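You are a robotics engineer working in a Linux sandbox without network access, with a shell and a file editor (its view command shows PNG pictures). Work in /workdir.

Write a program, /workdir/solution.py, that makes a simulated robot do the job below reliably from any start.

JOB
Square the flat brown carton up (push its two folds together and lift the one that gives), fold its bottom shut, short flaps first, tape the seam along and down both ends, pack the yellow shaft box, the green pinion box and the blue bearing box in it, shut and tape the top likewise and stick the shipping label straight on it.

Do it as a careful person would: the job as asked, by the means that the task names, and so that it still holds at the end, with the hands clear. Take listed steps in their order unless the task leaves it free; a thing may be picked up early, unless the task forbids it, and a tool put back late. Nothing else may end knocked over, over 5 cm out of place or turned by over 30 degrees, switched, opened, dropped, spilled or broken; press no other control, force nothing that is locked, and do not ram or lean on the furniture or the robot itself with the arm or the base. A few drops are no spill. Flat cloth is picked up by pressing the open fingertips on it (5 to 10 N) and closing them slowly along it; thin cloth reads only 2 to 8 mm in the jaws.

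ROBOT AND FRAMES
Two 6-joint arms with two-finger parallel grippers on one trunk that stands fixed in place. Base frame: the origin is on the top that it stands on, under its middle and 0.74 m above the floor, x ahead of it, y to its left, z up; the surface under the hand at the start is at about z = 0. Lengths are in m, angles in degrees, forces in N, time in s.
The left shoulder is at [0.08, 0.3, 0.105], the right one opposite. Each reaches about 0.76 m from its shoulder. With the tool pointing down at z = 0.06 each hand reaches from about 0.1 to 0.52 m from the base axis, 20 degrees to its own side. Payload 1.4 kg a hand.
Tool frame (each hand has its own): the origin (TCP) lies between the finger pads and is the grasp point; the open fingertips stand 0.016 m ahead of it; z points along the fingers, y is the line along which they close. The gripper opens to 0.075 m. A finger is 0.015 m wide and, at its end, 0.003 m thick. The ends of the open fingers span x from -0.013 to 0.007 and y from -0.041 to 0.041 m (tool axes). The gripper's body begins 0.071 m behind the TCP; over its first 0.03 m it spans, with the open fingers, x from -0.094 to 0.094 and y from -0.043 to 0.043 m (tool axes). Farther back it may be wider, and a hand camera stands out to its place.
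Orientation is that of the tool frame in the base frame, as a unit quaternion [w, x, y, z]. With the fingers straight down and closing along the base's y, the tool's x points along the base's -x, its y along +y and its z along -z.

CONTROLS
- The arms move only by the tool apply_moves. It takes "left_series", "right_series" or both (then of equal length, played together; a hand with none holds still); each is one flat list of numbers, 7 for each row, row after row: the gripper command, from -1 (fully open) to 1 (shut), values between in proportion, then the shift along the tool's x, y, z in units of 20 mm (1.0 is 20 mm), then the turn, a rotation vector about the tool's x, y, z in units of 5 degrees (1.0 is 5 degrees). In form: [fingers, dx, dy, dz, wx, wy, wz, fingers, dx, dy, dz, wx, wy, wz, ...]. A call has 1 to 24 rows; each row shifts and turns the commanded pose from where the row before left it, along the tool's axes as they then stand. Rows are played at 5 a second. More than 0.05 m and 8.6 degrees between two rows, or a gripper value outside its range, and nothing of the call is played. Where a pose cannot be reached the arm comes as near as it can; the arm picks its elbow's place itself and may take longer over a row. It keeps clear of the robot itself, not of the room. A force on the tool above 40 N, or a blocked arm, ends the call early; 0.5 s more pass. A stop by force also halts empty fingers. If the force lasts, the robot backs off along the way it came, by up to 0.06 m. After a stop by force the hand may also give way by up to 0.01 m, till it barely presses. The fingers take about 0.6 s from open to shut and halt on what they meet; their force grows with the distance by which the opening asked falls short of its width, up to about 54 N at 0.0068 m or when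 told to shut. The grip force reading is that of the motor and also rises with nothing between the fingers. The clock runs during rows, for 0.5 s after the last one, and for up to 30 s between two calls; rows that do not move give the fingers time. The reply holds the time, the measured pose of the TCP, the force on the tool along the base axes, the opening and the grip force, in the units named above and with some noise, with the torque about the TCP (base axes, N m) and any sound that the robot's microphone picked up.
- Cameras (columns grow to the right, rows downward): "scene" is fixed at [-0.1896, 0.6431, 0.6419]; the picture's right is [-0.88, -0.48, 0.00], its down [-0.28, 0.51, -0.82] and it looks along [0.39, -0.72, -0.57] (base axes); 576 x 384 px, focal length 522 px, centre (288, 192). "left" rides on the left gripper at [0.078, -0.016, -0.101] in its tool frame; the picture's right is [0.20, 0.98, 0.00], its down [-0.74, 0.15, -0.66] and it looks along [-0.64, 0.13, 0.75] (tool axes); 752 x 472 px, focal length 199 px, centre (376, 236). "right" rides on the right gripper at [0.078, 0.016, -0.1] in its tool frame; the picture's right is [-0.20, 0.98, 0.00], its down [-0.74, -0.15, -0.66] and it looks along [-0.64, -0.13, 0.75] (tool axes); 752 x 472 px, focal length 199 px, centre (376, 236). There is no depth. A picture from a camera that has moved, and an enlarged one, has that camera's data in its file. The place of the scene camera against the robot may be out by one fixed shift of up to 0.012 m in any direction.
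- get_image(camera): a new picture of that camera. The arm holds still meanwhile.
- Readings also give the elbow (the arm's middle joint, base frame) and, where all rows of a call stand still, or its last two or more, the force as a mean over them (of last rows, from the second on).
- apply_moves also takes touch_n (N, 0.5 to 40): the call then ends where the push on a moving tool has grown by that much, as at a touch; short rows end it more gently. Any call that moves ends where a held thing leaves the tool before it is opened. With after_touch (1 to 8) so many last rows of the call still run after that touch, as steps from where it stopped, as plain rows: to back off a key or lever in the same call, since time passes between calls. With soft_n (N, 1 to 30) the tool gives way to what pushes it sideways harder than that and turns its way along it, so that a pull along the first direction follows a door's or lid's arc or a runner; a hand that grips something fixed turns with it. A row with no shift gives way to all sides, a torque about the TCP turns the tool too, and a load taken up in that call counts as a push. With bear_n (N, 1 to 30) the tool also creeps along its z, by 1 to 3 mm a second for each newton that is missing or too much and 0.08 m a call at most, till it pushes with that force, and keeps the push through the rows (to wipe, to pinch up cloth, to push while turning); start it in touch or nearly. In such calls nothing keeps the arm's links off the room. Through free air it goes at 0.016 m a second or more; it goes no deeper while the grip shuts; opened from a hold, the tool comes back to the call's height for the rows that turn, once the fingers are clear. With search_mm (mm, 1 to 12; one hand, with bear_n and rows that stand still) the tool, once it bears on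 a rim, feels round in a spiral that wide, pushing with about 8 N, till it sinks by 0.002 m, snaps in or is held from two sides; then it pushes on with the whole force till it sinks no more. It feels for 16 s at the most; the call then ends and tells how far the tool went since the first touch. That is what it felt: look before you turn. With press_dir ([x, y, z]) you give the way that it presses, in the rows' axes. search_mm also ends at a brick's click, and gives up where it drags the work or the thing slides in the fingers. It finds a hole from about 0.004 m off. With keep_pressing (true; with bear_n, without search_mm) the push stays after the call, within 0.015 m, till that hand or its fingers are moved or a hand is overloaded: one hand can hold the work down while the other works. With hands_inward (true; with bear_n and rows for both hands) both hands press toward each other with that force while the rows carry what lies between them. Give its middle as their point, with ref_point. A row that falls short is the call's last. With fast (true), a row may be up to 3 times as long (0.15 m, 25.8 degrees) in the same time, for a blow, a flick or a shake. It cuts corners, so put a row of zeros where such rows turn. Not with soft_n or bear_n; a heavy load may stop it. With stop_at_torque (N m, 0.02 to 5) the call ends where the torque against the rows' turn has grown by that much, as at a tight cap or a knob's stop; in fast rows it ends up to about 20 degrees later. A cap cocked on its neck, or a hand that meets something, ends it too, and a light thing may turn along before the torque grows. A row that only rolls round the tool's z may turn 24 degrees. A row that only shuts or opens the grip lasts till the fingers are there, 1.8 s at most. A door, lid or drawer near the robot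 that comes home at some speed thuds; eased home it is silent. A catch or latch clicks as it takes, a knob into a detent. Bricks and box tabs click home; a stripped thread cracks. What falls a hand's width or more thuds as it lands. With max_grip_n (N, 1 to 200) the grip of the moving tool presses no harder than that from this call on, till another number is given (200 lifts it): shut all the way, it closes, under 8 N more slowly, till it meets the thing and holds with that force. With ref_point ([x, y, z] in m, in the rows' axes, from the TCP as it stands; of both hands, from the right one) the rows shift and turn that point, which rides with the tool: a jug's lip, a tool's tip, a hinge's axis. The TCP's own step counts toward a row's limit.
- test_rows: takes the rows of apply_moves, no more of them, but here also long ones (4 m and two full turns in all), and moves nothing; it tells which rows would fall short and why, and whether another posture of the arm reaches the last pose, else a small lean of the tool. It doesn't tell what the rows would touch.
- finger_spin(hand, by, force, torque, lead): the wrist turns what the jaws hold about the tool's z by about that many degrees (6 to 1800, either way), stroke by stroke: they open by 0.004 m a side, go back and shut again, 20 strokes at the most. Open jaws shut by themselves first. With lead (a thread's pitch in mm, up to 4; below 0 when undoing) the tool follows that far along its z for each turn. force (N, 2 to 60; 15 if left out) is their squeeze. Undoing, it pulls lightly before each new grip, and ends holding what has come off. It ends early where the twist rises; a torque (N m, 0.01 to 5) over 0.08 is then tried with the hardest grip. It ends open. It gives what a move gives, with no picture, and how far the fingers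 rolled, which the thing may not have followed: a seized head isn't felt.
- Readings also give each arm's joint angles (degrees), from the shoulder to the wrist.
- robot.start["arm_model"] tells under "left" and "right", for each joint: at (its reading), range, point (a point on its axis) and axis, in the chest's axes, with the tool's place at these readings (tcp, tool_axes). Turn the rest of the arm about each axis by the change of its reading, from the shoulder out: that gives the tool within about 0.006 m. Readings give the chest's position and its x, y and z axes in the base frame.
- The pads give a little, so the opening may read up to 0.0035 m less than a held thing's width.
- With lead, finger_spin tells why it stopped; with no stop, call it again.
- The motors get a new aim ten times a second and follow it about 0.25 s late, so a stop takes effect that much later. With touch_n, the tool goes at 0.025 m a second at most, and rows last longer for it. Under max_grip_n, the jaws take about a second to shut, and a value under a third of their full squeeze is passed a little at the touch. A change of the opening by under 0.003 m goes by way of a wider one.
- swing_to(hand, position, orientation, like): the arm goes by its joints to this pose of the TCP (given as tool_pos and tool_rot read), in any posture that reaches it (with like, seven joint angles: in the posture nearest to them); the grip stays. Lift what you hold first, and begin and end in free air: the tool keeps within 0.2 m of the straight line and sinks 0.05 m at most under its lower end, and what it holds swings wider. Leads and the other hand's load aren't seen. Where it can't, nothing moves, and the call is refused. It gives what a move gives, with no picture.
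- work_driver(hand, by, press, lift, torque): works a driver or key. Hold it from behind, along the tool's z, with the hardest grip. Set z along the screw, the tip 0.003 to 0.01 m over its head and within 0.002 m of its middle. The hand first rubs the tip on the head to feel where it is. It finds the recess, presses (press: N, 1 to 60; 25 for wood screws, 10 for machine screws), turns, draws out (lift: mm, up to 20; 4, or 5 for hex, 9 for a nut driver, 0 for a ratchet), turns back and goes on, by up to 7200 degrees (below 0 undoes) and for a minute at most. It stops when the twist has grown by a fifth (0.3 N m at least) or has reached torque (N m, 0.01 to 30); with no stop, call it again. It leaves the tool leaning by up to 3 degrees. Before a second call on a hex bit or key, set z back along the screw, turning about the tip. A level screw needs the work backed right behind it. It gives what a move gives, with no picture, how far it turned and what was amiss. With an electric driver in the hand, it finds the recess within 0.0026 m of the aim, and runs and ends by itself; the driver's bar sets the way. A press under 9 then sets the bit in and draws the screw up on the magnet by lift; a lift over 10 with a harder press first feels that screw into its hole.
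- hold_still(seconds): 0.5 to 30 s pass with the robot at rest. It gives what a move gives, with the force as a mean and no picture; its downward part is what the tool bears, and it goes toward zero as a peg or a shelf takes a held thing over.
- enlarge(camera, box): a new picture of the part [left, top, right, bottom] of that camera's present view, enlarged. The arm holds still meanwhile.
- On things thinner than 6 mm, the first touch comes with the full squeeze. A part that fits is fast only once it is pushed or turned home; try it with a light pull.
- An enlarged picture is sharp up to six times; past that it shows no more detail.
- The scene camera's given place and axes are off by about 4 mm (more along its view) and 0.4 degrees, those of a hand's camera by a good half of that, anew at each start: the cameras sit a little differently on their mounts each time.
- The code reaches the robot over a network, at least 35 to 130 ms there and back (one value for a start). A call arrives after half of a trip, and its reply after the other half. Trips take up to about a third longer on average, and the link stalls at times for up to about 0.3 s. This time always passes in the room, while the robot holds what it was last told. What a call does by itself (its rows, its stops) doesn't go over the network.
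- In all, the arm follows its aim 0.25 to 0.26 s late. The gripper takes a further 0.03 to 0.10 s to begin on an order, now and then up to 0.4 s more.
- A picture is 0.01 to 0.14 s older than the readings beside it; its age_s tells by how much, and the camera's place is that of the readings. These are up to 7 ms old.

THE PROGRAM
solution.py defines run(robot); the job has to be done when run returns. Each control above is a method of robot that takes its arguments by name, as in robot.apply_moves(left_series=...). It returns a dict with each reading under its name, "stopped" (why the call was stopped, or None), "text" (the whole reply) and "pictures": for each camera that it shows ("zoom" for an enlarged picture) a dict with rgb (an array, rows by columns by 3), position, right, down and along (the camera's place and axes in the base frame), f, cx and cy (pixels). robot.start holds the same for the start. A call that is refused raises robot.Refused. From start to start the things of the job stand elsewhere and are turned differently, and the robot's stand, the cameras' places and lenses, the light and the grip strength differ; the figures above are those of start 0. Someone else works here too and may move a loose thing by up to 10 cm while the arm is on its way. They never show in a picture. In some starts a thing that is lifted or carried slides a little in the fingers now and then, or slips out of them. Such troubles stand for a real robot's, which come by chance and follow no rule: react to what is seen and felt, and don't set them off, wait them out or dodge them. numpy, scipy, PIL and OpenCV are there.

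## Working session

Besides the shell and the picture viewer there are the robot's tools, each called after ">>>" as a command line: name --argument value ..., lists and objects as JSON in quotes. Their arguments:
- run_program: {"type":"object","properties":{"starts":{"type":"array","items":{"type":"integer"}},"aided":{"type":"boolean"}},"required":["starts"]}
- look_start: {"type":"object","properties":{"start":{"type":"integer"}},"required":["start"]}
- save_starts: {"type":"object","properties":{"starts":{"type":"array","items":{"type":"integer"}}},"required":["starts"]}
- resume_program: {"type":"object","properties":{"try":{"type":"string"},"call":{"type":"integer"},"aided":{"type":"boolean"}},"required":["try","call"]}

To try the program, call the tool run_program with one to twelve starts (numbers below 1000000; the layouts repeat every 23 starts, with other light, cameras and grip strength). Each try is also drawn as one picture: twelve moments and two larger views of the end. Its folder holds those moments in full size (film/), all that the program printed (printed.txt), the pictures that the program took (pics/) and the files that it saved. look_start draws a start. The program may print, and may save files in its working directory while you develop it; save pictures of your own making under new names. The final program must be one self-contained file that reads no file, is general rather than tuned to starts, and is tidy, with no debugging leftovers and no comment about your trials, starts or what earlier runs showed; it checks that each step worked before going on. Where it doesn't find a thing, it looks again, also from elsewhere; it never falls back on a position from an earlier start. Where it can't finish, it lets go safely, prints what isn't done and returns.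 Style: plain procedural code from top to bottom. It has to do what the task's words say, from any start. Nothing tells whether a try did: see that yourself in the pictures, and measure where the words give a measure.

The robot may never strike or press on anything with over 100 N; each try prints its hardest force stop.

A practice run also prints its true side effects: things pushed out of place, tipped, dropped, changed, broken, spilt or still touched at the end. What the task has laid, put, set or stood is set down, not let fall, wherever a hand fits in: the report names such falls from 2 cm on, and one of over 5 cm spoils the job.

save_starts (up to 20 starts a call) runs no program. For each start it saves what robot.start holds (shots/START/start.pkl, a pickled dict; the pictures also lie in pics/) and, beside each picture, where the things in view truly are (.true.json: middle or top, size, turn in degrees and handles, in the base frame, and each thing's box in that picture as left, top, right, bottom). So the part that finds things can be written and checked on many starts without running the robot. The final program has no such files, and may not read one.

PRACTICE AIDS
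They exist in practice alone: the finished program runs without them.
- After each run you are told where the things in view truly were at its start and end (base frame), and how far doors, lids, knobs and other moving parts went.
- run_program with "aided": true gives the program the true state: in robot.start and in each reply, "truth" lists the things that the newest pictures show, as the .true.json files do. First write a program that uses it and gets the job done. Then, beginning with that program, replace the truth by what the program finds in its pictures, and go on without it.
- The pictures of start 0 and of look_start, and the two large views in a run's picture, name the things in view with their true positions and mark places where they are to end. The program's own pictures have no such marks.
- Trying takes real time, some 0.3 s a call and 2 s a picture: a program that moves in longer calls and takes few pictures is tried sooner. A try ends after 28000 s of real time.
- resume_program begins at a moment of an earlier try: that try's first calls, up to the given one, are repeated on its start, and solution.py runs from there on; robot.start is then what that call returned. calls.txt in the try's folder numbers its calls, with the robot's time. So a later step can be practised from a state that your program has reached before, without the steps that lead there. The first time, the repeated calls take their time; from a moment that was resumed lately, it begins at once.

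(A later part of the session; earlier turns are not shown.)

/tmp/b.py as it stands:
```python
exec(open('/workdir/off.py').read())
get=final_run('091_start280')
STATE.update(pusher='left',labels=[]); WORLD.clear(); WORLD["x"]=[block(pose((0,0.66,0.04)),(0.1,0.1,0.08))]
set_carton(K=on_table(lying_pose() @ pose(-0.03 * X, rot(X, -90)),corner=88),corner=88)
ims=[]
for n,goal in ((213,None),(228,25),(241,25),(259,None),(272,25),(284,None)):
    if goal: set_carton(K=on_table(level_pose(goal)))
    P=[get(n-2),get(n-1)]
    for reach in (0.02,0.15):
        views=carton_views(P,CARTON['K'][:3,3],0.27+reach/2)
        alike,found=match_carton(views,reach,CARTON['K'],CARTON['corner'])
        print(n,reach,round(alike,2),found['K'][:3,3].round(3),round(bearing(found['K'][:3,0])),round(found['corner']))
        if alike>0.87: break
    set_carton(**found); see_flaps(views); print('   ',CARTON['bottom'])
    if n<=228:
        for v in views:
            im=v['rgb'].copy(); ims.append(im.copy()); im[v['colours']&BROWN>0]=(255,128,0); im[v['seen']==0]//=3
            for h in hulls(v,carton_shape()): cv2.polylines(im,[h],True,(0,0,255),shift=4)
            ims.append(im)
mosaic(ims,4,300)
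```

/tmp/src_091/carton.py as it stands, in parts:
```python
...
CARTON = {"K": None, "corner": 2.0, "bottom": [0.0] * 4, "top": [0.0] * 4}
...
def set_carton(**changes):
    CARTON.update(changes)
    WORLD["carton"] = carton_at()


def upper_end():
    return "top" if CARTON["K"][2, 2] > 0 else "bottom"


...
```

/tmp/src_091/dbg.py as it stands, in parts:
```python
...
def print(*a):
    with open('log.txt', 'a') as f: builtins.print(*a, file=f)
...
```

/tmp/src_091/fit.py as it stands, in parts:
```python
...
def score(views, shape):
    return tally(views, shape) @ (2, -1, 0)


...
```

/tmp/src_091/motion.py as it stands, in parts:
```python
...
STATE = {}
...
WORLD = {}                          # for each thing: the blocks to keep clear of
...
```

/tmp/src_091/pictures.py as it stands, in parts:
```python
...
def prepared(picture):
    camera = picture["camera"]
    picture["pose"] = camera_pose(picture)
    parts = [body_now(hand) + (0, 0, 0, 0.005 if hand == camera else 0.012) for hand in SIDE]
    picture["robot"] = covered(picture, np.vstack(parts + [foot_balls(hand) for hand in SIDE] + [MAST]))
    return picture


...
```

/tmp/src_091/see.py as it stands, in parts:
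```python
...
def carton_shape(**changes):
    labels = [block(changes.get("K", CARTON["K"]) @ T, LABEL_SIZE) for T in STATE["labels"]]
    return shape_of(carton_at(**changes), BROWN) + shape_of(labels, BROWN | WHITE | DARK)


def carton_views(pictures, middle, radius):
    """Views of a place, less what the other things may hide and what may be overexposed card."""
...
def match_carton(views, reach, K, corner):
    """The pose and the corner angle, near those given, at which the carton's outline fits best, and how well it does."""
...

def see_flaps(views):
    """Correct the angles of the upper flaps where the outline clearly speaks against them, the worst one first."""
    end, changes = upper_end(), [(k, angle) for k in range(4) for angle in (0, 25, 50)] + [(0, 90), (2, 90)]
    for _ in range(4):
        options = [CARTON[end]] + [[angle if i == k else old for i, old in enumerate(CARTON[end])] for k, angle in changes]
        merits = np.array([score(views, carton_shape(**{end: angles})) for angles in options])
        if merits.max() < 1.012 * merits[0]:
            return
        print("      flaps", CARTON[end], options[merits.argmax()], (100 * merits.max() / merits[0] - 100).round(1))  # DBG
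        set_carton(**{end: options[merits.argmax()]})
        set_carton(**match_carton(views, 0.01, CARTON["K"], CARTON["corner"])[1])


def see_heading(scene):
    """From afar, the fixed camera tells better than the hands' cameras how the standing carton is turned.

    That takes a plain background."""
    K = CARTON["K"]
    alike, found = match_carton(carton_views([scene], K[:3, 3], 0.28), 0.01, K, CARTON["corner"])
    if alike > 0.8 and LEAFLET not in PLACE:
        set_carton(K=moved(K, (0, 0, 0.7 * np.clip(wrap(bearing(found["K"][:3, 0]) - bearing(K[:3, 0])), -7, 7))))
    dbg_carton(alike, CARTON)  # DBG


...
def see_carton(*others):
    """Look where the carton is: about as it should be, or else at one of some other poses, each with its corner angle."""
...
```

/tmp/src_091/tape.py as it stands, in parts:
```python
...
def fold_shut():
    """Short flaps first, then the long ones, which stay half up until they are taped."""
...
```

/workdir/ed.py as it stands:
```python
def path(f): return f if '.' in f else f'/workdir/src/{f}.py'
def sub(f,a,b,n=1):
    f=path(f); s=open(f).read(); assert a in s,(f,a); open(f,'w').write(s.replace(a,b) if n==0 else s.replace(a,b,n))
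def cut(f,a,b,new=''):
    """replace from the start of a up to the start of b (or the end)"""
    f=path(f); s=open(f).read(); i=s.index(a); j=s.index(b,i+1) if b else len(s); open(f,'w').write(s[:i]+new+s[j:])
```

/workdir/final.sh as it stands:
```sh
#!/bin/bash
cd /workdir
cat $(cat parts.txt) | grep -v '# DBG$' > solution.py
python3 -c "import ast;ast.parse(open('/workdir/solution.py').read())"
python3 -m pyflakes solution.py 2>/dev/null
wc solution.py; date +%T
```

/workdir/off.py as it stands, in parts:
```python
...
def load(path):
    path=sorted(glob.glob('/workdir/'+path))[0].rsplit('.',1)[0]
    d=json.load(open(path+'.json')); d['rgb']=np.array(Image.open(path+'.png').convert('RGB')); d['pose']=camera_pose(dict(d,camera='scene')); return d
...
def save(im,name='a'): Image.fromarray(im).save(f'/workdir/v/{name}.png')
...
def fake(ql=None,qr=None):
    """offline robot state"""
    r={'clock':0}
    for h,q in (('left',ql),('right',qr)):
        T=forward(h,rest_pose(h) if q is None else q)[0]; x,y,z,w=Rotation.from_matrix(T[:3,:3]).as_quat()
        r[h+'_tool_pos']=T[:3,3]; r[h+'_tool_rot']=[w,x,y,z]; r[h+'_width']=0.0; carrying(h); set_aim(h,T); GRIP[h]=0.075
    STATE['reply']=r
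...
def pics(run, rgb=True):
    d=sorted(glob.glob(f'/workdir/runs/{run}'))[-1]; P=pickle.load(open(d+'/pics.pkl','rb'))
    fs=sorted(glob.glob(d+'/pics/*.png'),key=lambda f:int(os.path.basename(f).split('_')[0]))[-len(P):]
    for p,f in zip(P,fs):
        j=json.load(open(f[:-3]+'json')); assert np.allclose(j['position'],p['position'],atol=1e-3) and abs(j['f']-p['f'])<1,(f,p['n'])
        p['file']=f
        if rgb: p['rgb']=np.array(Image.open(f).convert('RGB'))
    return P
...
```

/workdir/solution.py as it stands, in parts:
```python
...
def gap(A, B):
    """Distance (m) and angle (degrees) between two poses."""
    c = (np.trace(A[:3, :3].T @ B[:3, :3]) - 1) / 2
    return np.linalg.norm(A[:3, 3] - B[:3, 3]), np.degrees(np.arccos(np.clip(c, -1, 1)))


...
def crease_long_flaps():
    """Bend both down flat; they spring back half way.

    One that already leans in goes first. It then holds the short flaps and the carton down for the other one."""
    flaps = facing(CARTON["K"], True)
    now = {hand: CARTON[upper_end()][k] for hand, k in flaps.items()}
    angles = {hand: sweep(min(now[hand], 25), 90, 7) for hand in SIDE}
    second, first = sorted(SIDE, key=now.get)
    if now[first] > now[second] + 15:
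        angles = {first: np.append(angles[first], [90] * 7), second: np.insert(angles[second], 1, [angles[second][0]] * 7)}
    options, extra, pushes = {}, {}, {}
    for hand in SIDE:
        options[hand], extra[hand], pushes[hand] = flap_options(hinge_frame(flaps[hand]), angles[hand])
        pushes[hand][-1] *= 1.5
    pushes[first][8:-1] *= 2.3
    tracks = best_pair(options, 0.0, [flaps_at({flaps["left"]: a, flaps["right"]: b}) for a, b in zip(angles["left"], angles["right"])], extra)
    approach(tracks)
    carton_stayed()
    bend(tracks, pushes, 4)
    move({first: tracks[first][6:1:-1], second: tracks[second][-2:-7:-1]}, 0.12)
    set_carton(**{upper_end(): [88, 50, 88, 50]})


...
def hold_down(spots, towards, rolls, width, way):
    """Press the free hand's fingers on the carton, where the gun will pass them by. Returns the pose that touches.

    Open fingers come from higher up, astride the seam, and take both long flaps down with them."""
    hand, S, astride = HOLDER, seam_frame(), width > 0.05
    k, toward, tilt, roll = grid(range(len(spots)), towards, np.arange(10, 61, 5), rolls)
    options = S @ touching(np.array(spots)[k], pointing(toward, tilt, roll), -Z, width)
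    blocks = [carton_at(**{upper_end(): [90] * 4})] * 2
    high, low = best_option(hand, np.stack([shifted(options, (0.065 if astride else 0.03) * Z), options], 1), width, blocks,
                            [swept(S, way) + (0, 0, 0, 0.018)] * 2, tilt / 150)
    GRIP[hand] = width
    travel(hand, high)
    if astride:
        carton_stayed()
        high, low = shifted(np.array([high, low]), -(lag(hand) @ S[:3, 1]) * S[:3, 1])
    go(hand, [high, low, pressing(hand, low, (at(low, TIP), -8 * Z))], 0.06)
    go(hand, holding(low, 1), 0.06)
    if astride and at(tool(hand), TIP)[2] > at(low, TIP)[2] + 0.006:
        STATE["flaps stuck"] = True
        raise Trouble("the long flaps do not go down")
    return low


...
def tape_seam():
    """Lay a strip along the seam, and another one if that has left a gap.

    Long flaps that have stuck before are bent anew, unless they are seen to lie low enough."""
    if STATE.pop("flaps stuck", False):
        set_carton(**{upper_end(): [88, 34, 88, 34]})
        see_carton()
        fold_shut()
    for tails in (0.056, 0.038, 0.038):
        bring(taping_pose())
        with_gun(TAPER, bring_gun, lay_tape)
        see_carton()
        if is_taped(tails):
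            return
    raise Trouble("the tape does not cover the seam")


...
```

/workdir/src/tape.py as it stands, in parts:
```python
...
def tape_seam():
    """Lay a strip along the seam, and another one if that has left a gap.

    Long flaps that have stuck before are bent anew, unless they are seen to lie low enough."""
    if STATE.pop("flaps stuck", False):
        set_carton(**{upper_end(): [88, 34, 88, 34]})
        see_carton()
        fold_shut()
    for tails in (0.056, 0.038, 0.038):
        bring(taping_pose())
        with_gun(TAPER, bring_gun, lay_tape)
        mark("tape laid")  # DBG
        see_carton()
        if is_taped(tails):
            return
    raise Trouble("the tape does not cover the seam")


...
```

View /workdir/v/a.png

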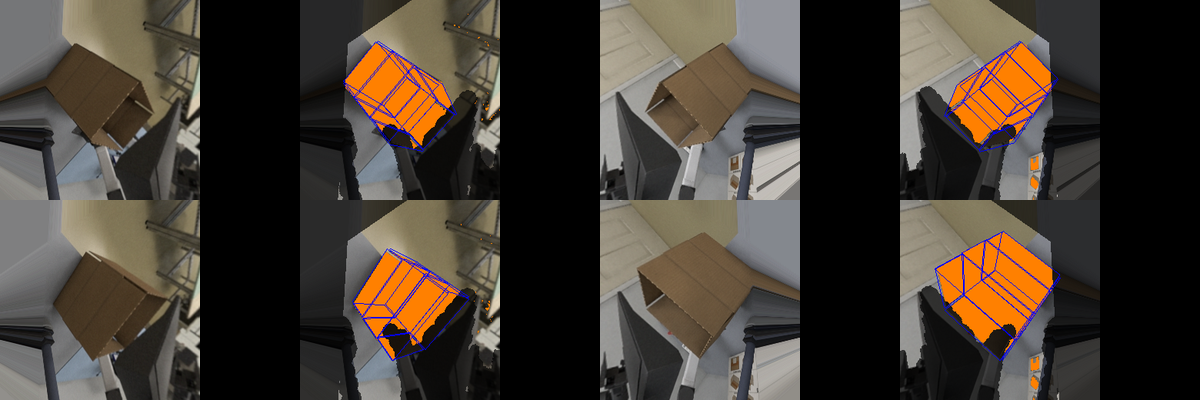

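```bash
cd /workdir && grep "      flaps" runs/07[5-9]_*/log.txt runs/08*_*/log.txt | sed -E 's/runs\///; s/\/log.txt: +flaps//; s/\.0([],])/\1/g; s/, /,/g; s/_start/-/' | awk '{printf "%s | ", $0} END {print ""}' | cut -c1-2600
```

```text
079-115 [90,90,90,90] [90,90,90,50] 1.5 | 079-115 [88,50,88,50] [88,50,88,90] 1.2 | 080-139 [90,90,90,90] [90,90,90,50] 3.9 | 080-139 [90,90,90,50] [90,50,90,50] 2.1 | 080-156 [90,90,90,90] [90,50,90,90] 4.3 | 080-156 [90,50,90,90] [90,50,90,50] 1.9 | 080-156 [90,90,90,90] [90,50,90,90] 4.1 | 081-156 [88,50,88,50] [88,90,88,50] 1.5 | 081-156 [90,90,90,90] [90,50,90,90] 3.1 | 081-156 [90,50,90,90] [90,50,90,50] 1.7 | 
```

```bash
cd /workdir && awk '$2>425 && $2<500' runs/091_start276/calls.txt | sed 's/ s apply_moves/m/; s/ s get_image/I/; s/ s hold_still/h/; s/ s enlarge/Z/; s/ /:/' | cut -c1-60 | tr '\n' ' '; echo; ls runs/091_start276/pics/*.png | xargs -n1 basename | sort -n | awk -F_ '$1>290 && $1<370' | sed 's/.png//' | tr '\n' ' '; grep -n "^def spot_in" -A62 src/see.py | cut -d- -f2- | cut -c1-170
```

```text
279:425.8m 280:428.1m 281:430.0m 282:431.1h 283:431.2I 284:431.3I 285:432.2I 286:436.9m 287:438.0h 288:438.1I 289:440.5m 290:441.5m 291:442.6h 292:442.6I 293:444.9m 294:445.0I 295:449.8m 296:450.5m 297:451.8m 298:453.9m 299:455.0h 300:455.1I 301:455.3Z 302:458.6m 303:459.6h 304:459.7I 305:463.4m 306:464.5h 307:464.6I 308:464.7Z 309:467.3m 310:468.4h 311:468.4I 312:468.6Z 313:473.4m 314:474.5h 315:474.6I 316:474.7Z 317:478.6m 318:480.4m 319:481.6m 320:482.8m 321:484.2m 322:485.1 s swing_to 323:487.3m 324:488.4h 325:488.5I 326:488.6Z 327:491.1m 328:492.2h 329:492.2I 330:492.4Z 331:497.1m 332:498.2h 333:498.3I 334:498.4Z 
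291_left 292_right 293_scene 296_scene 304_left 305_right 306_scene 309_scene 316_left 317_right 318_scene 321_left 325_left 327_scene 333_left 334_zoom 337_left 340_left 341_zoom 344_left 346_zoom 349_left 350_zoom 359_left 360_zoom 363_left 364_zoom 368_left 369_zoom 68:def spot_in(name, pictures, near, within):
    """Look for a thing in some pictures, and note its place if it is there."""
    found, best = None, 0.45
    level, ((points, colour), *_) = LOOKS[name]
    for spot in likely_spots(colour, level + points[:, 2].mean(), np.ptp(points[:, 1]), pictures, near, within):
        T, alike = match(name, pictures, spot)
        dbg_thing(name, T, alike, pictures)  # DBG
        if alike > best:
            found, best = T, alike
        if best > 0.65:
            break
    if found is not None:
        put(name, found)
    return found is not None


def search(name, hand, near):
    """Look for a thing round a place, from one side after the other."""
    inward = bearing(arm_base(hand) - near)
    for around, within in ((0, 0.2), (70, 0.25), (-70, 0.3), (180, 0.35)):
        pictures = [look(hand, near * (1, 1, 0) + 0.12 * heading(inward + around) + 0.3 * Z, near), scene_near(near, 2 * within)]
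        if spot_in(name, pictures[:1], near, within) or spot_in(name, pictures[1:], near, within):
            return
    raise Trouble(f"the {name} is nowhere to be seen")


def still_there(name, hand):
    """Look at a thing from where the hand is, else from elsewhere. Tells whether it has kept its place."""
    before = PLACE[name]
    near = at(before, LOOKS[name][1][0][0].mean(0))
    if not spot_in(name, [take(hand)], near, 0.12):
        here = AIM[hand]
        search(name, hand, near)
        travel(hand, here)
    return gap(PLACE[name], before)[0] < 0.02


def put_leaflet(T):
    PLACE[LEAFLET], WORLD[LEAFLET] = T, leaflet_blocks(T)


def see_leaflet(pictures, guesses):
    """Find the leaflet by its edges, near one of some poses."""
    middle = guesses[len(guesses) // 2]
    views = [view_of(p, middle[:3, 3] + 0.12 * Z, 0.35) for p in pictures]
    views = sorted(views, key=lambda view: -tally([view], shape_of(leaflet_blocks(middle)))[1])[:8]
    views = [dict(view, edges=edges(view)) for view in views]

    def merit(place):
        return sum(along_edges(view, shape_of(leaflet_blocks(flat_pose(*place)))) for view in views)

    around = np.column_stack(grid(np.linspace(-0.024, 0.024, 5), (-0.01, 0, 0.01), (-4, 0, 4)))
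    places = np.vstack([(T[0, 3], T[1, 3], bearing(T[:3, 0])) + around for T in guesses])
    put_leaflet(flat_pose(*climb(merit, places, (0.006, 0.006, 2), 8)))
    dbg_thing(LEAFLET, PLACE[LEAFLET], 0, pictures)  # DBG


def find_leaflet(pictures, marks):
    """If it stands ahead of the robot, its print gives many marks high over the table."""
    marks = marks[np.all(np.abs(marks - (0.4, 0, 0.19)) < (0.2, 0.5, 0.1), 1)]
    print("   marks ahead", len(marks))  # DBG
    if len(marks) > 50:
        normal = min(rot(Z, range(-30, 31)) @ rot(Y, LEAFLET_LEAN)[:, 0], key=lambda n: np.ptp(np.percentile(marks @ n, (15, 85))))
```

```bash
cd /workdir
python - <<'E'
from PIL import Image
d='runs/091_start276/pics/'
S=Image.new('RGB',(1200,502))
for k,n in enumerate(('325_left','333_left','337_left','340_left','344_left','349_left')):
    S.paste(Image.open(d+n+'.png').convert('RGB').resize((400,251),Image.LANCZOS),(k%3*400,k//3*251))
S.save('v/a.png')
E
```

```text
(no output)
```

View /workdir/v/a.png

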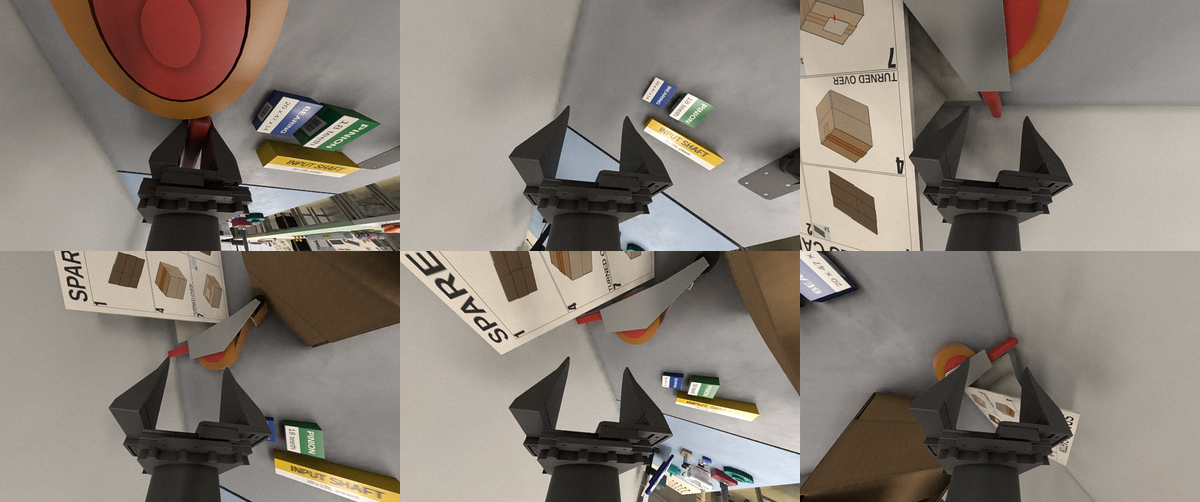

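```bash
cd /workdir && python - <<'E'
exec(open('ed.py').read())
s=open('src/see.py').read()
a=s.index('def see_flaps'); b=s.index('def see_heading')
s=s[:a]+'''def see_flaps(views):
    """Correct the angles of the upper flaps where the outline clearly speaks against them, the worst one first.

    Flaps spring up by themselves but don't go down, so that takes more proof."""
    end, steep = upper_end(), 34 if "flaps stuck" in STATE else 25
    changes = [(k, angle) for k in range(4) for angle in (0, steep, 50)] + [(0, 90), (2, 90)]
    for _ in range(4):
        options = [[angle if i == k else old for i, old in enumerate(CARTON[end])] for k, angle in changes]
        doubts = [1.035 if angle > CARTON[end][k] else 1.012 for k, angle in changes]
        merits = np.divide([score(views, carton_shape(**{end: angles})) for angles in options], doubts)
        if merits.max() < score(views, carton_shape()):
            return
        print("      flaps", CARTON[end], options[merits.argmax()], (100 * merits.max() / score(views, carton_shape()) - 100).round(1))  # DBG
        set_carton(**{end: options[merits.argmax()]})
        set_carton(**match_carton(views, 0.01, CARTON["K"], CARTON["corner"])[1])


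'''+s[b:]
open('src/see.py','w').write(s)
sub('tape','''    Long flaps that have stuck before are bent anew, unless they are seen to lie low enough."""
    if STATE.pop("flaps stuck", False):
        set_carton(**{upper_end(): [88, 34, 88, 34]})
        see_carton()
        fold_shut()
''','''    Long flaps that have stuck before are bent anew if they are seen to stand too steeply."""
    if STATE.pop("flaps stuck", False):
        fold_shut()
''')
E
python /tmp/b.py 2>&1 | tail -4 | cut -c1-120; cat /tmp/a.py | cut -c1-200
```

```text
    [0.0, 0.0, 0.0, 0.0]
284 0.02 0.87 [0.238 0.02  0.137] 30 89
      flaps [0.0, 0.0, 0.0, 0.0] [0.0, 50, 0.0, 0.0] 2.2
    [0.0, 50, 0.0, 0.0]
exec(open('off.py').read())
s=int(sys.argv[1]); get=final_run(f'086_start{s}'); put(LABEL,flat_pose(0.09,0.58,90,0.075)); put(GUN,flat_pose(0.25,0.52,-82,0.029))
for n in map(int,sys.argv[2:]):
    set_carton(K=pose((0.25,0,0.052),rot(Z,25)),corner=90,bottom=[90]*4,top=[88,50,88,50])
    views=carton_views([get(n),get(n+1)],CARTON['K'][:3,3],0.28)
    alike,found=match_carton(views,0.02,CARTON['K'],90); set_carton(**found); print(n,round(alike,2),CARTON['K'][:3,3],round(bearing(CARTON['K'][:3,0])))
    m0=score(views,carton_shape())
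    for k in (1,3): print('  flap',k,{a:round(100*score(views,carton_shape(top=[a if i==k else o for i,o in enumerate(CARTON['top'])]))/m0-100,1) for a in (0,25,30,35,40,45,55)})
    see_flaps(views); print('  ',CARTON['top'])
```

```bash
cd /workdir && sed -n 66,97p off.py | cut -c1-220; N=$(ls runs/086_start248/pics/*_right.png | xargs -n1 basename | sort -n | tail -3 | awk -F_ '{print $1-1}'); sed -i "s/^for n in map/STATE['flaps stuck']=True\nfor n in map/; /for k in (1,3)/d" /tmp/a.py; python /tmp/a.py 248 $N 2>&1 | tail -9 | cut -c1-120
```

```text
def session(run):
    """pictures of a run, prepared with no errors known"""
    s=int(run.split('start')[1]); fake(); r=Rb(); f=glob.glob(f'/workdir/runs/{run}/start.pkl'); r.start=pickle.load(open(f[0] if f else f'/workdir/shots/{s}/start.pkl','rb')); connect(r)
    for h in SIDE: JOINT_ERROR[h]=np.zeros(6); BASE_ERROR[h]=np.zeros(3)
    for c in CAMERA_ERROR: CAMERA_ERROR[c]=pose()
    P=pics(run); again(P); return P
def again(P):
    for p in P:
        STATE['reply']=p['reply']
        for h in SIDE: GRIP[h]=opening(h)
        prepared(p)
def ready(s):
    P=session(f'058_start{s}')
    for k,v in pickle.load(open('/workdir/cal058.pkl','rb'))[s].items(): globals()[k].update(v)
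    again(P); T={}
    for p in P: T.update(p['truth'])
    return P,T
SEEN={}
exec('def true_pose'+open('/workdir/src/dbg.py').read().split('def true_pose')[1])
def shots(run):
    """pictures of a run with the errors that it found itself"""
    fake(); S=pickle.load(open(f'/workdir/runs/{run}/snaps.pkl','rb')); v=pickle.loads(S[max(S)])
    for k in ('HOME','EYE','JOINT_ERROR','BASE_ERROR','CAMERA_ERROR','TINT','STATE'): globals()[k].update(v[k])
    P=pics(run)
    for p in P:
        p['snap']=pickle.loads(S[max(k for k in S if k<=p['n'])]); STATE['reply']=p['reply']
        for k in ('GRIP','LOAD'): globals()[k].update(p['snap'][k])
        prepared(p)
    return P
def recal(P):
    solve_errors(P[:22])
    for p in P: p['pose']=camera_pose(p)
   calibration 4756 0.76 [-0.1 -0.  -0.  -2.5  2.2  0.4] [ 0.   0.1  0.  -2.3  3.2  2.3]
637 0.89 [ 0.2686 -0.0015  0.053 ] 20
   [88, 50, 88, 50]
642 0.89 [ 0.2685 -0.0016  0.053 ] 20
   [88, 50, 88, 50]
655 0.88 [0.2581 0.0042 0.053 ] 26
   [88, 50, 88, 50]
```

```bash
cd /workdir && cat > /tmp/m.py <<'E'
exec(open('/workdir/off.py').read())
import collections
M=collections.defaultdict(list)
for d in sorted(glob.glob(f'runs/{sys.argv[1]}_*')):
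    run=d[5:]; fake(); S=pickle.load(open(d+'/snaps.pkl','rb')); v=pickle.loads(S[max(S)])
    for k in ('HOME','EYE','JOINT_ERROR','BASE_ERROR','CAMERA_ERROR','TINT','STATE'): globals()[k].update(v[k])
    P=pics(run,False)
    for a,b,c in zip(P,P[1:],P[2:]):
        if (a['camera'],b['camera'],c['camera'])!=('left','right','scene') or c['n']!=a['n']+2: continue
        v=pickle.loads(S[c['n']-1])
        if v['CARTON']['K'] is None or abs(v['CARTON']['K'][2,2])<0.9: continue
        WORLD.clear()
        for k in ('GRIP','LOAD','WORLD','CARTON','PLACE'): globals()[k].update(v[k])
        STATE['labels']=v['STATE']['labels']; Q=[]
        for p in (a,b):
            p=dict(p,rgb=np.array(Image.open(p['file']).convert('RGB'))); STATE['reply']=p['reply']; Q.append(prepared(p))
        views=carton_views(Q,CARTON['K'][:3,3],0.28); end=upper_end(); F=CARTON[end]; m0=score(views,carton_shape())
        g=lambda k,x:100*score(views,carton_shape(**{end:[x if i==k else o for i,o in enumerate(F)]}))/m0-100
        ch=[(k,x) for k in range(4) for x in (0,25,50)]+[(0,90),(2,90)]
        key=(end,int(F[0]),int(min(F[1::2])),int(max(F[1::2])))
        M[key].append((max([g(k,x) for k,x in ch if x>F[k]+5]+[-9]),max([g(k,x) for k,x in ch if x<F[k]-5]+[-9]),max(g(1,38),g(3,38))))
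for k,v in M.items(): print(k,len(v),'up',np.sort(np.array(v)[:,0])[-2:].round(1),'down',np.sort(np.array(v)[:,1])[-3:].round(1),'38:',np.sort(np.array(v)[:,2])[-3:].round(1) if k[2]==50 else '')
E
(timeout 200 python /tmp/m.py 090 > /tmp/m090.txt 2>&1 &) ; N=$(ls runs/086_start248/pics/*_right.png | xargs -n1 basename | sort -n | tail -7 | head -4 | awk -F_ '{print $1-1}'); echo "    print('   ',{a:[round(float(100*score(views,carton_shape(top=[88,*([a,88,50],[50,88,a])[k]]))/m0-100),1) for k in (0,1)] for a in (34,38)})" >> /tmp/a.py; python /tmp/a.py 248 $N 637 2>&1 | tail -15 | cut -c1-120 | paste - - -; timeout 200 python /tmp/m.py 084 2>&1 | tail -12; cat /tmp/m090.txt
```

```text
545 0.89 [0.2514 0.0047 0.053 ] 25	      flaps [88, 50, 88, 50] [88, 50, 88, 34] 1.1	   [88, 50, 88, 34]
    {34: [-3.9, 2.1], 38: [-2.5, 3.3]}	583 0.88 [0.2695 0.006  0.053 ] 27	      flaps [88, 50, 88, 50] [88, 50, 88, 34] 4.6
   [88, 50, 88, 34]	    {34: [-6.5, 6.0], 38: [-5.2, 4.6]}	596 0.88 [0.2539 0.0019 0.053 ] 26
      flaps [88, 50, 88, 50] [88, 50, 88, 34] 4.3	   [88, 50, 88, 34]	    {34: [-6.6, 5.8], 38: [-5.0, 4.7]}
637 0.89 [ 0.2686 -0.0015  0.053 ] 20	   [88, 50, 88, 50]	    {34: [-6.8, -1.4], 38: [-5.4, 0.2]}
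('bottom', 0, 0, 0) 12 up [0.6 0.8] down [-9. -9. -9.] 38: 
('bottom', 88, 0, 0) 25 up [-1.  -0.9] down [0. 0. 0.] 38: 
('bottom', 88, 50, 50) 12 up [-9. -9.] down [-0.1 -0.1 -0. ] 38: [-1.3 -1.  -0.8]
('bottom', 90, 90, 90) 14 up [-9. -9.] down [-0.4 -0.4 -0.4] 38: 
('top', 0, 0, 0) 13 up [-0.3 -0.2] down [-9. -9. -9.] 38: 
('top', 88, 0, 28) 14 up [-3.8 -3.8] down [0. 0. 0.] 38: 
('top', 88, 50, 50) 14 up [-9. -9.] down [-1.1 -1.1 -0.9] 38: [-4.4 -4.2 -4.1]
('top', 90, 90, 90) 40 up [-9. -9.] down [-0.8 -0.8 -0.8] 38: 
('bottom', 0, 0, 0) 12 up [0.5 0.6] down [-9. -9. -9.] 38: 
('bottom', 88, 0, 0) 24 up [-1.3 -0.9] down [0. 0. 0.] 38: 
('bottom', 88, 50, 50) 12 up [-9. -9.] down [-0.1 -0.1 -0.1] 38: [-1.2 -1.  -0.9]
('bottom', 90, 90, 90) 16 up [-9. -9.] down [-0.4 -0.4 -0.4] 38: 
('top', 0, 0, 0) 14 up [-0.2 -0.1] down [-9. -9. -9.] 38: 
('top', 88, 0, 28) 14 up [-3.8 -3.6] down [0. 0. 0.] 38: 
('top', 88, 50, 50) 24 up [-9. -9.] down [8.  8.2 8.5] 38: [4.9 5.  5.2]
('top', 90, 90, 90) 28 up [-9. -9.] down [-0.8 -0.7 -0.7] 38: 
('top', 88, 25, 50) 2 up [-7.1 -6. ] down [-0.3 -0.3] 38: 
```

```bash
cd /workdir && python - <<'E'
exec(open('ed.py').read())
sub('see','''    end, steep = upper_end(), 34 if "flaps stuck" in STATE else 25
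    changes = [(k, angle) for k in range(4) for angle in (0, steep, 50)] + [(0, 90), (2, 90)]
''','''    end, changes = upper_end(), [(k, angle) for k in range(4) for angle in (0, 25, 38, 50)] + [(0, 90), (2, 90)]
''')
sub('tape','''left a gap.

    Long flaps that have stuck before are bent anew if they are seen to stand too steeply."""
    if STATE.pop("flaps stuck", False):
        fold_shut()
''','''left a gap. Flaps that have sprung up are first bent anew."""
    fold_shut()
''')
sub('tape','''        STATE["flaps stuck"] = True
''','')
sub('carton','now[first] > now[second] + 15','now[first] > now[second] + 10')
E
./final.sh && diff solution.py final_091.py | cut -c1-150 && python /tmp/a.py 248 545 | tail -3 | cut -c1-100 && cp solution.py final_092.py && rm -rf /tmp/src_092 && cp -r src /tmp/src_092
```

```text
  2405  14355 110136 solution.py
19:02:53
1275,1278c1275,1276
<     """Correct the angles of the upper flaps where the outline clearly speaks against them, the worst one first.
< 
<     Flaps spring up by themselves but don't go down, so that takes more proof."""
<     end, changes = upper_end(), [(k, angle) for k in range(4) for angle in (0, 25, 38, 50)] + [(0, 90), (2, 90)]
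---
>     """Correct the angles of the upper flaps where the outline clearly speaks against them, the worst one first."""
>     end, changes = upper_end(), [(k, angle) for k in range(4) for angle in (0, 25, 50)] + [(0, 90), (2, 90)]
1280,1283c1278,1280
<         options = [[angle if i == k else old for i, old in enumerate(CARTON[end])] for k, angle in changes]
<         doubts = [1.035 if angle > CARTON[end][k] else 1.012 for k, angle in changes]
<         merits = np.divide([score(views, carton_shape(**{end: angles})) for angles in options], doubts)
<         if merits.max() < score(views, carton_shape()):
---
>         options = [CARTON[end]] + [[angle if i == k else old for i, old in enumerate(CARTON[end])] for k, angle in changes]
>         merits = np.array([score(views, carton_shape(**{end: angles})) for angles in options])
>         if merits.max() < 1.012 * merits[0]:
1547c1544
<     if now[first] > now[second] + 10:
---
>     if now[first] > now[second] + 15:
2041a2039
>         STATE["flaps stuck"] = True
2144,2145c2142,2148
<     """Lay a strip along the seam, and another one if that has left a gap. Flaps that have sprung up are first bent anew."""
<     fold_shut()
---
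>     """Lay a strip along the seam, and another one if that has left a gap.
> 
>     Long flaps that have stuck before are bent anew, unless they are seen to lie low enough."""
>     if STATE.pop("flaps stuck", False):
>         set_carton(**{upper_end(): [88, 34, 88, 34]})
>         see_carton()
>         fold_shut()
      flaps [88, 50, 88, 50] [88, 50, 88, 38] 2.4
   [88, 50, 88, 38]
    {34: [-2.9, 2.1], 38: [-1.6, 3.5]}
```

>>> run_program --starts '[283,284,285,286,287,288,289,290,291,292,293,294]'

```text
start 283: the program ran to its end; ended at 910 s after 558 calls; force stops 0; side effects: none; picture: runs/093_start283/film.png
truly, at the start (base frame, m): flat brown carton middle [0.235, 0.205, 0.002], turned 90.0 degrees; yellow shaft box middle [0.212, -0.026, 0.017], turned -76.0 degrees; flat brown carton inside top [0.28, 0.205, 0.089], turned 90.0 degrees; green pinion box middle [0.277, -0.183, 0.015], turned 127.0 degrees; blue bearing box middle [0.177, -0.158, 0.01], turned -85.0 degrees; shipping label middle [0.092, 0.6, 0.075], turned 90.0 degrees; flat brown carton back bottom flap middle [0.329, 0.375, 0.012], turned to 0.0 degrees (shut 90.0, open 0.0); flat brown carton front bottom flap middle [0.329, 0.205, 0.002], turned to 0.0 degrees (shut 90.0, open 0.0); flat brown carton left bottom flap middle [0.325, 0.17, 0.009], turned to 0.0 degrees (shut 90.0, open 0.0); flat brown carton back wall middle [0.235, 0.375, 0.012], turned to 178.0 degrees (shut 90.0, open 0.0); flat brown carton left wall middle [0.235, 0.17, 0.009], turned to 2.0 degrees (shut 90.0, open 0.0); flat brown carton back top flap middle [0.141, 0.375, 0.012], turned to 0.0 degrees (shut 90.0, open 0.0); flat brown carton front top flap middle [0.141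, 0.205, 0.002], turned to 0.0 degrees (shut 90.0, open 0.0); flat brown carton left top flap middle [0.145, 0.17, 0.009], turned to 0.0 degrees (shut 90.0, open 0.0); red tape gun middle [0.28, 0.686, 0.029], turned -82.0 degrees
truly, at the end (base frame, m): flat brown carton middle [0.289, -0.076, 0.052], turned -155.0 degrees; shipping label middle [0.262, -0.035, 0.105], turned -63.0 degrees; flat brown carton back top flap middle [0.232, 0.042, 0.103], turned to 90.0 degrees (shut 90.0, open 0.0); flat brown carton left top flap middle [0.322, 0.036, 0.099], turned to 89.9 degrees (shut 90.0, open 0.0); flat brown carton front top flap middle [0.27, -0.037, 0.103], turned to 90.1 degrees (shut 90.0, open 0.0); flat brown carton back wall middle [0.213, 0.081, 0.052], turned to 90.6 degrees (shut 90.0, open 0.0); flat brown carton right top flap middle [0.18, -0.031, 0.099], turned to 89.9 degrees (shut 90.0, open 0.0); flat brown carton left wall middle [0.361, 0.055, 0.052], turned to 89.4 degrees (shut 90.0, open 0.0)
truly, parts that move: flat brown carton back bottom flap turns from 90 (shut) to 0 (open) degrees: 0 at the start, 0 to 90.3 on the way, 90 at the end; flat brown carton front bottom flap turns from 90 (shut) to 0 (open) degrees: 0 at the start, 0 to 90.3 on the way, 90 at the end; flat brown carton left bottom flap turns from 90 (shut) to 0 (open) degrees: 0 at the start, 0 to 147.4 on the way, 89.7 at the end; flat brown carton back wall turns from 90 (shut) to 0 (open) degrees: 178 at the start, 45 to 178 on the way, 90.6 at the end; flat brown carton left wall turns from 90 (shut) to 0 (open) degrees: 2 at the start, 2 to 135 on the way, 89.4 at the end; flat brown carton back top flap turns from 90 (shut) to 0 (open) degrees: 0 at the start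, -1.1 to 90.3 on the way, 90 at the end; flat brown carton front top flap turns from 90 (shut) to 0 (open) degrees: 0 at the start, -1.2 to 90.3 on the way, 90.1 at the end; flat brown carton left top flap turns from 90 (shut) to 0 (open) degrees: 0 at the start, 0 to 121.3 on the way, 89.9 at the end
Done.

start 284: the program ran to its end; ended at 838 s after 523 calls; force stops 0; side effects: none; picture: runs/093_start284/film.png
truly, at the start (base frame, m): yellow shaft box middle [0.077, -0.152, 0.017], turned -17.0 degrees; flat brown carton inside top [0.28, 0.155, 0.089], turned 90.0 degrees; green pinion box middle [0.214, -0.155, 0.015], turned -161.0 degrees; shipping label middle [0.092, 0.55, 0.075], turned 90.0 degrees; flat brown carton back bottom flap middle [0.329, 0.325, 0.012], turned to 0.0 degrees (shut 90.0, open 0.0); flat brown carton front bottom flap middle [0.329, 0.155, 0.002], turned to 0.0 degrees (shut 90.0, open 0.0); flat brown carton back wall middle [0.235, 0.325, 0.012], turned to 178.0 degrees (shut 90.0, open 0.0); flat brown carton left bottom flap middle [0.325, 0.12, 0.009], turned to 0.0 degrees (shut 90.0, open 0.0); flat brown carton left wall middle [0.235, 0.12, 0.009], turned to 2.0 degrees (shut 90.0, open 0.0); flat brown carton back top flap middle [0.141, 0.325, 0.012], turned to 0.0 degrees (shut 90.0, open 0.0); flat brown carton left top flap middle [0.145, 0.12, 0.009], turned to 0.0 degrees (shut 90.0, open 0.0); red tape gun middle [0.28, 0.636, 0.029], turned -82.0 degrees; label feeder middle [0.059, 0.55, 0.038], turned 90.0 degrees
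truly, at the end (base frame, m): flat brown carton middle [0.284, -0.079, 0.052], turned -155.0 degrees; shipping label middle [0.251, -0.041, 0.105], turned -63.0 degrees; flat brown carton front top flap middle [0.266, -0.04, 0.103], turned to 90.2 degrees (shut 90.0, open 0.0); flat brown carton left top flap middle [0.316, 0.032, 0.099], turned to 89.9 degrees (shut 90.0, open 0.0); flat brown carton back top flap middle [0.224, 0.037, 0.103], turned to 90.0 degrees (shut 90.0, open 0.0); flat brown carton right top flap middle [0.174, -0.034, 0.098], turned to 91.6 degrees (shut 90.0, open 0.0); flat brown carton back wall middle [0.206, 0.076, 0.052], turned to 91.4 degrees (shut 90.0, open 0.0); flat brown carton left wall middle [0.355, 0.051, 0.052], turned to 88.6 degrees (shut 90.0, open 0.0)
truly, parts that move: flat brown carton back bottom flap turns from 90 (shut) to 0 (open) degrees: 0 at the start, 0 to 90.3 on the way, 90 at the end; flat brown carton front bottom flap turns from 90 (shut) to 0 (open) degrees: 0 at the start, 0 to 90.3 on the way, 90 at the end; flat brown carton back wall turns from 90 (shut) to 0 (open) degrees: 178 at the start, 45 to 178 on the way, 91.4 at the end; flat brown carton left bottom flap turns from 90 (shut) to 0 (open) degrees: 0 at the start, 0 to 147.5 on the way, 89.8 at the end; flat brown carton left wall turns from 90 (shut) to 0 (open) degrees: 2 at the start, 2 to 135 on the way, 88.6 at the end; flat brown carton back top flap turns from 90 (shut) to 0 (open) degrees: 0 at the start, -1.3 to 90.3 on the way, 90 at the end; flat brown carton left top flap turns from 90 (shut) to 0 (open) degrees: 0 at the start, 0 to 127.7 on the way, 89.9 at the end; flat brown carton right bottom flap turns from 90 (shut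) to 0 (open) degrees: -0 at the start, -0 to 153.5 on the way, 89.8 at the end
Done.

start 285: the program ran to its end; ended at 880 s after 546 calls; force stops 0; side effects: none; picture: runs/093_start285/film.png
truly, at the start (base frame, m): flat brown carton middle [0.235, 0.205, 0.002], turned 90.0 degrees; yellow shaft box middle [0.38, -0.093, 0.017], turned 98.0 degrees; flat brown carton inside top [0.28, 0.205, 0.089], turned 90.0 degrees; green pinion box middle [0.285, -0.07, 0.015], turned 102.0 degrees; blue bearing box middle [0.175, 0.026, 0.01], turned 40.0 degrees; shipping label middle [0.092, 0.6, 0.075], turned 90.0 degrees; flat brown carton back bottom flap middle [0.329, 0.375, 0.012], turned to 0.0 degrees (shut 90.0, open 0.0); flat brown carton front bottom flap middle [0.329, 0.205, 0.002], turned to 0.0 degrees (shut 90.0, open 0.0); flat brown carton left bottom flap middle [0.325, 0.17, 0.009], turned to 0.0 degrees (shut 90.0, open 0.0); flat brown carton back wall middle [0.235, 0.375, 0.012], turned to 178.0 degrees (shut 90.0, open 0.0); flat brown carton left wall middle [0.235, 0.17, 0.009], turned to 2.0 degrees (shut 90.0, open 0.0); flat brown carton back top flap middle [0.141, 0.375, 0.012], turned to 0.0 degrees (shut 90.0, open 0.0); flat brown carton front top flap middle [0.141, 0.205, 0.002], turned to 0.0 degrees (shut 90.0, open 0.0); flat brown carton left top flap middle [0.145, 0.17, 0.009], turned to 0.0 degrees (shut 90.0, open 0.0); red tape gun middle [0.28, 0.686, 0.029], turned -82.0 degrees
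truly, at the end (base frame, m): flat brown carton middle [0.293, -0.075, 0.052], turned -157.0 degrees; shipping label middle [0.271, -0.038, 0.105], turned -66.0 degrees; flat brown carton front top flap middle [0.276, -0.036, 0.103], turned to 90.2 degrees (shut 90.0, open 0.0); flat brown carton back top flap middle [0.236, 0.042, 0.103], turned to 90.0 degrees (shut 90.0, open 0.0); flat brown carton left top flap middle [0.329, 0.033, 0.099], turned to 89.9 degrees (shut 90.0, open 0.0); flat brown carton back wall middle [0.219, 0.082, 0.052], turned to 92.0 degrees (shut 90.0, open 0.0); flat brown carton right top flap middle [0.184, -0.026, 0.099], turned to 89.9 degrees (shut 90.0, open 0.0); flat brown carton left wall middle [0.368, 0.052, 0.052], turned to 88.0 degrees (shut 90.0, open 0.0)
truly, parts that move: flat brown carton back bottom flap turns from 90 (shut) to 0 (open) degrees: 0 at the start, 0 to 90.3 on the way, 90 at the end; flat brown carton front bottom flap turns from 90 (shut) to 0 (open) degrees: 0 at the start, 0 to 90.3 on the way, 90 at the end; flat brown carton left bottom flap turns from 90 (shut) to 0 (open) degrees: 0 at the start, 0 to 148.2 on the way, 89.7 at the end; flat brown carton back wall turns from 90 (shut) to 0 (open) degrees: 178 at the start, 45 to 178 on the way, 92 at the end; flat brown carton left wall turns from 90 (shut) to 0 (open) degrees: 2 at the start, 2 to 135 on the way, 88 at the end; flat brown carton back top flap turns from 90 (shut) to 0 (open) degrees: 0 at the start, -0.8 to 90.3 on the way, 90 at the end; flat brown carton front top flap turns from 90 (shut) to 0 (open) degrees: 0 at the start, -0.9 to 90.3 on the way, 90.2 at the end; flat brown carton left top flap turns from 90 (shut) to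 0 (open) degrees: 0 at the start, 0 to 123.3 on the way, 89.9 at the end
Done.

start 286: the program ran to its end; ended at 791 s after 497 calls; force stops 0; side effects: none; picture: runs/093_start286/film.png
truly, at the start (base frame, m): flat brown carton middle [0.235, 0.155, 0.002], turned 90.0 degrees; yellow shaft box middle [0.13, -0.134, 0.017], turned -11.0 degrees; flat brown carton inside top [0.28, 0.155, 0.089], turned 90.0 degrees; green pinion box middle [0.375, -0.13, 0.015], turned 85.0 degrees; blue bearing box middle [0.262, -0.043, 0.01], turned -55.0 degrees; shipping label middle [0.092, 0.55, 0.075], turned 90.0 degrees; flat brown carton back bottom flap middle [0.329, 0.325, 0.012], turned to 0.0 degrees (shut 90.0, open 0.0); flat brown carton front bottom flap middle [0.329, 0.155, 0.002], turned to 0.0 degrees (shut 90.0, open 0.0); flat brown carton back wall middle [0.235, 0.325, 0.012], turned to 178.0 degrees (shut 90.0, open 0.0); flat brown carton left bottom flap middle [0.325, 0.12, 0.009], turned to 0.0 degrees (shut 90.0, open 0.0); flat brown carton left wall middle [0.235, 0.12, 0.009], turned to 2.0 degrees (shut 90.0, open 0.0); flat brown carton back top flap middle [0.141, 0.325, 0.012], turned to 0.0 degrees (shut 90.0, open 0.0); flat brown carton front top flap middle [0.141, 0.155, 0.002], turned to 0.0 degrees (shut 90.0, open 0.0); flat brown carton left top flap middle [0.145, 0.12, 0.009], turned to 0.0 degrees (shut 90.0, open 0.0); red tape gun middle [0.28, 0.636, 0.029], turned -82.0 degrees; label feeder middle [0.059, 0.55, 0.038], turned 90.0 degrees
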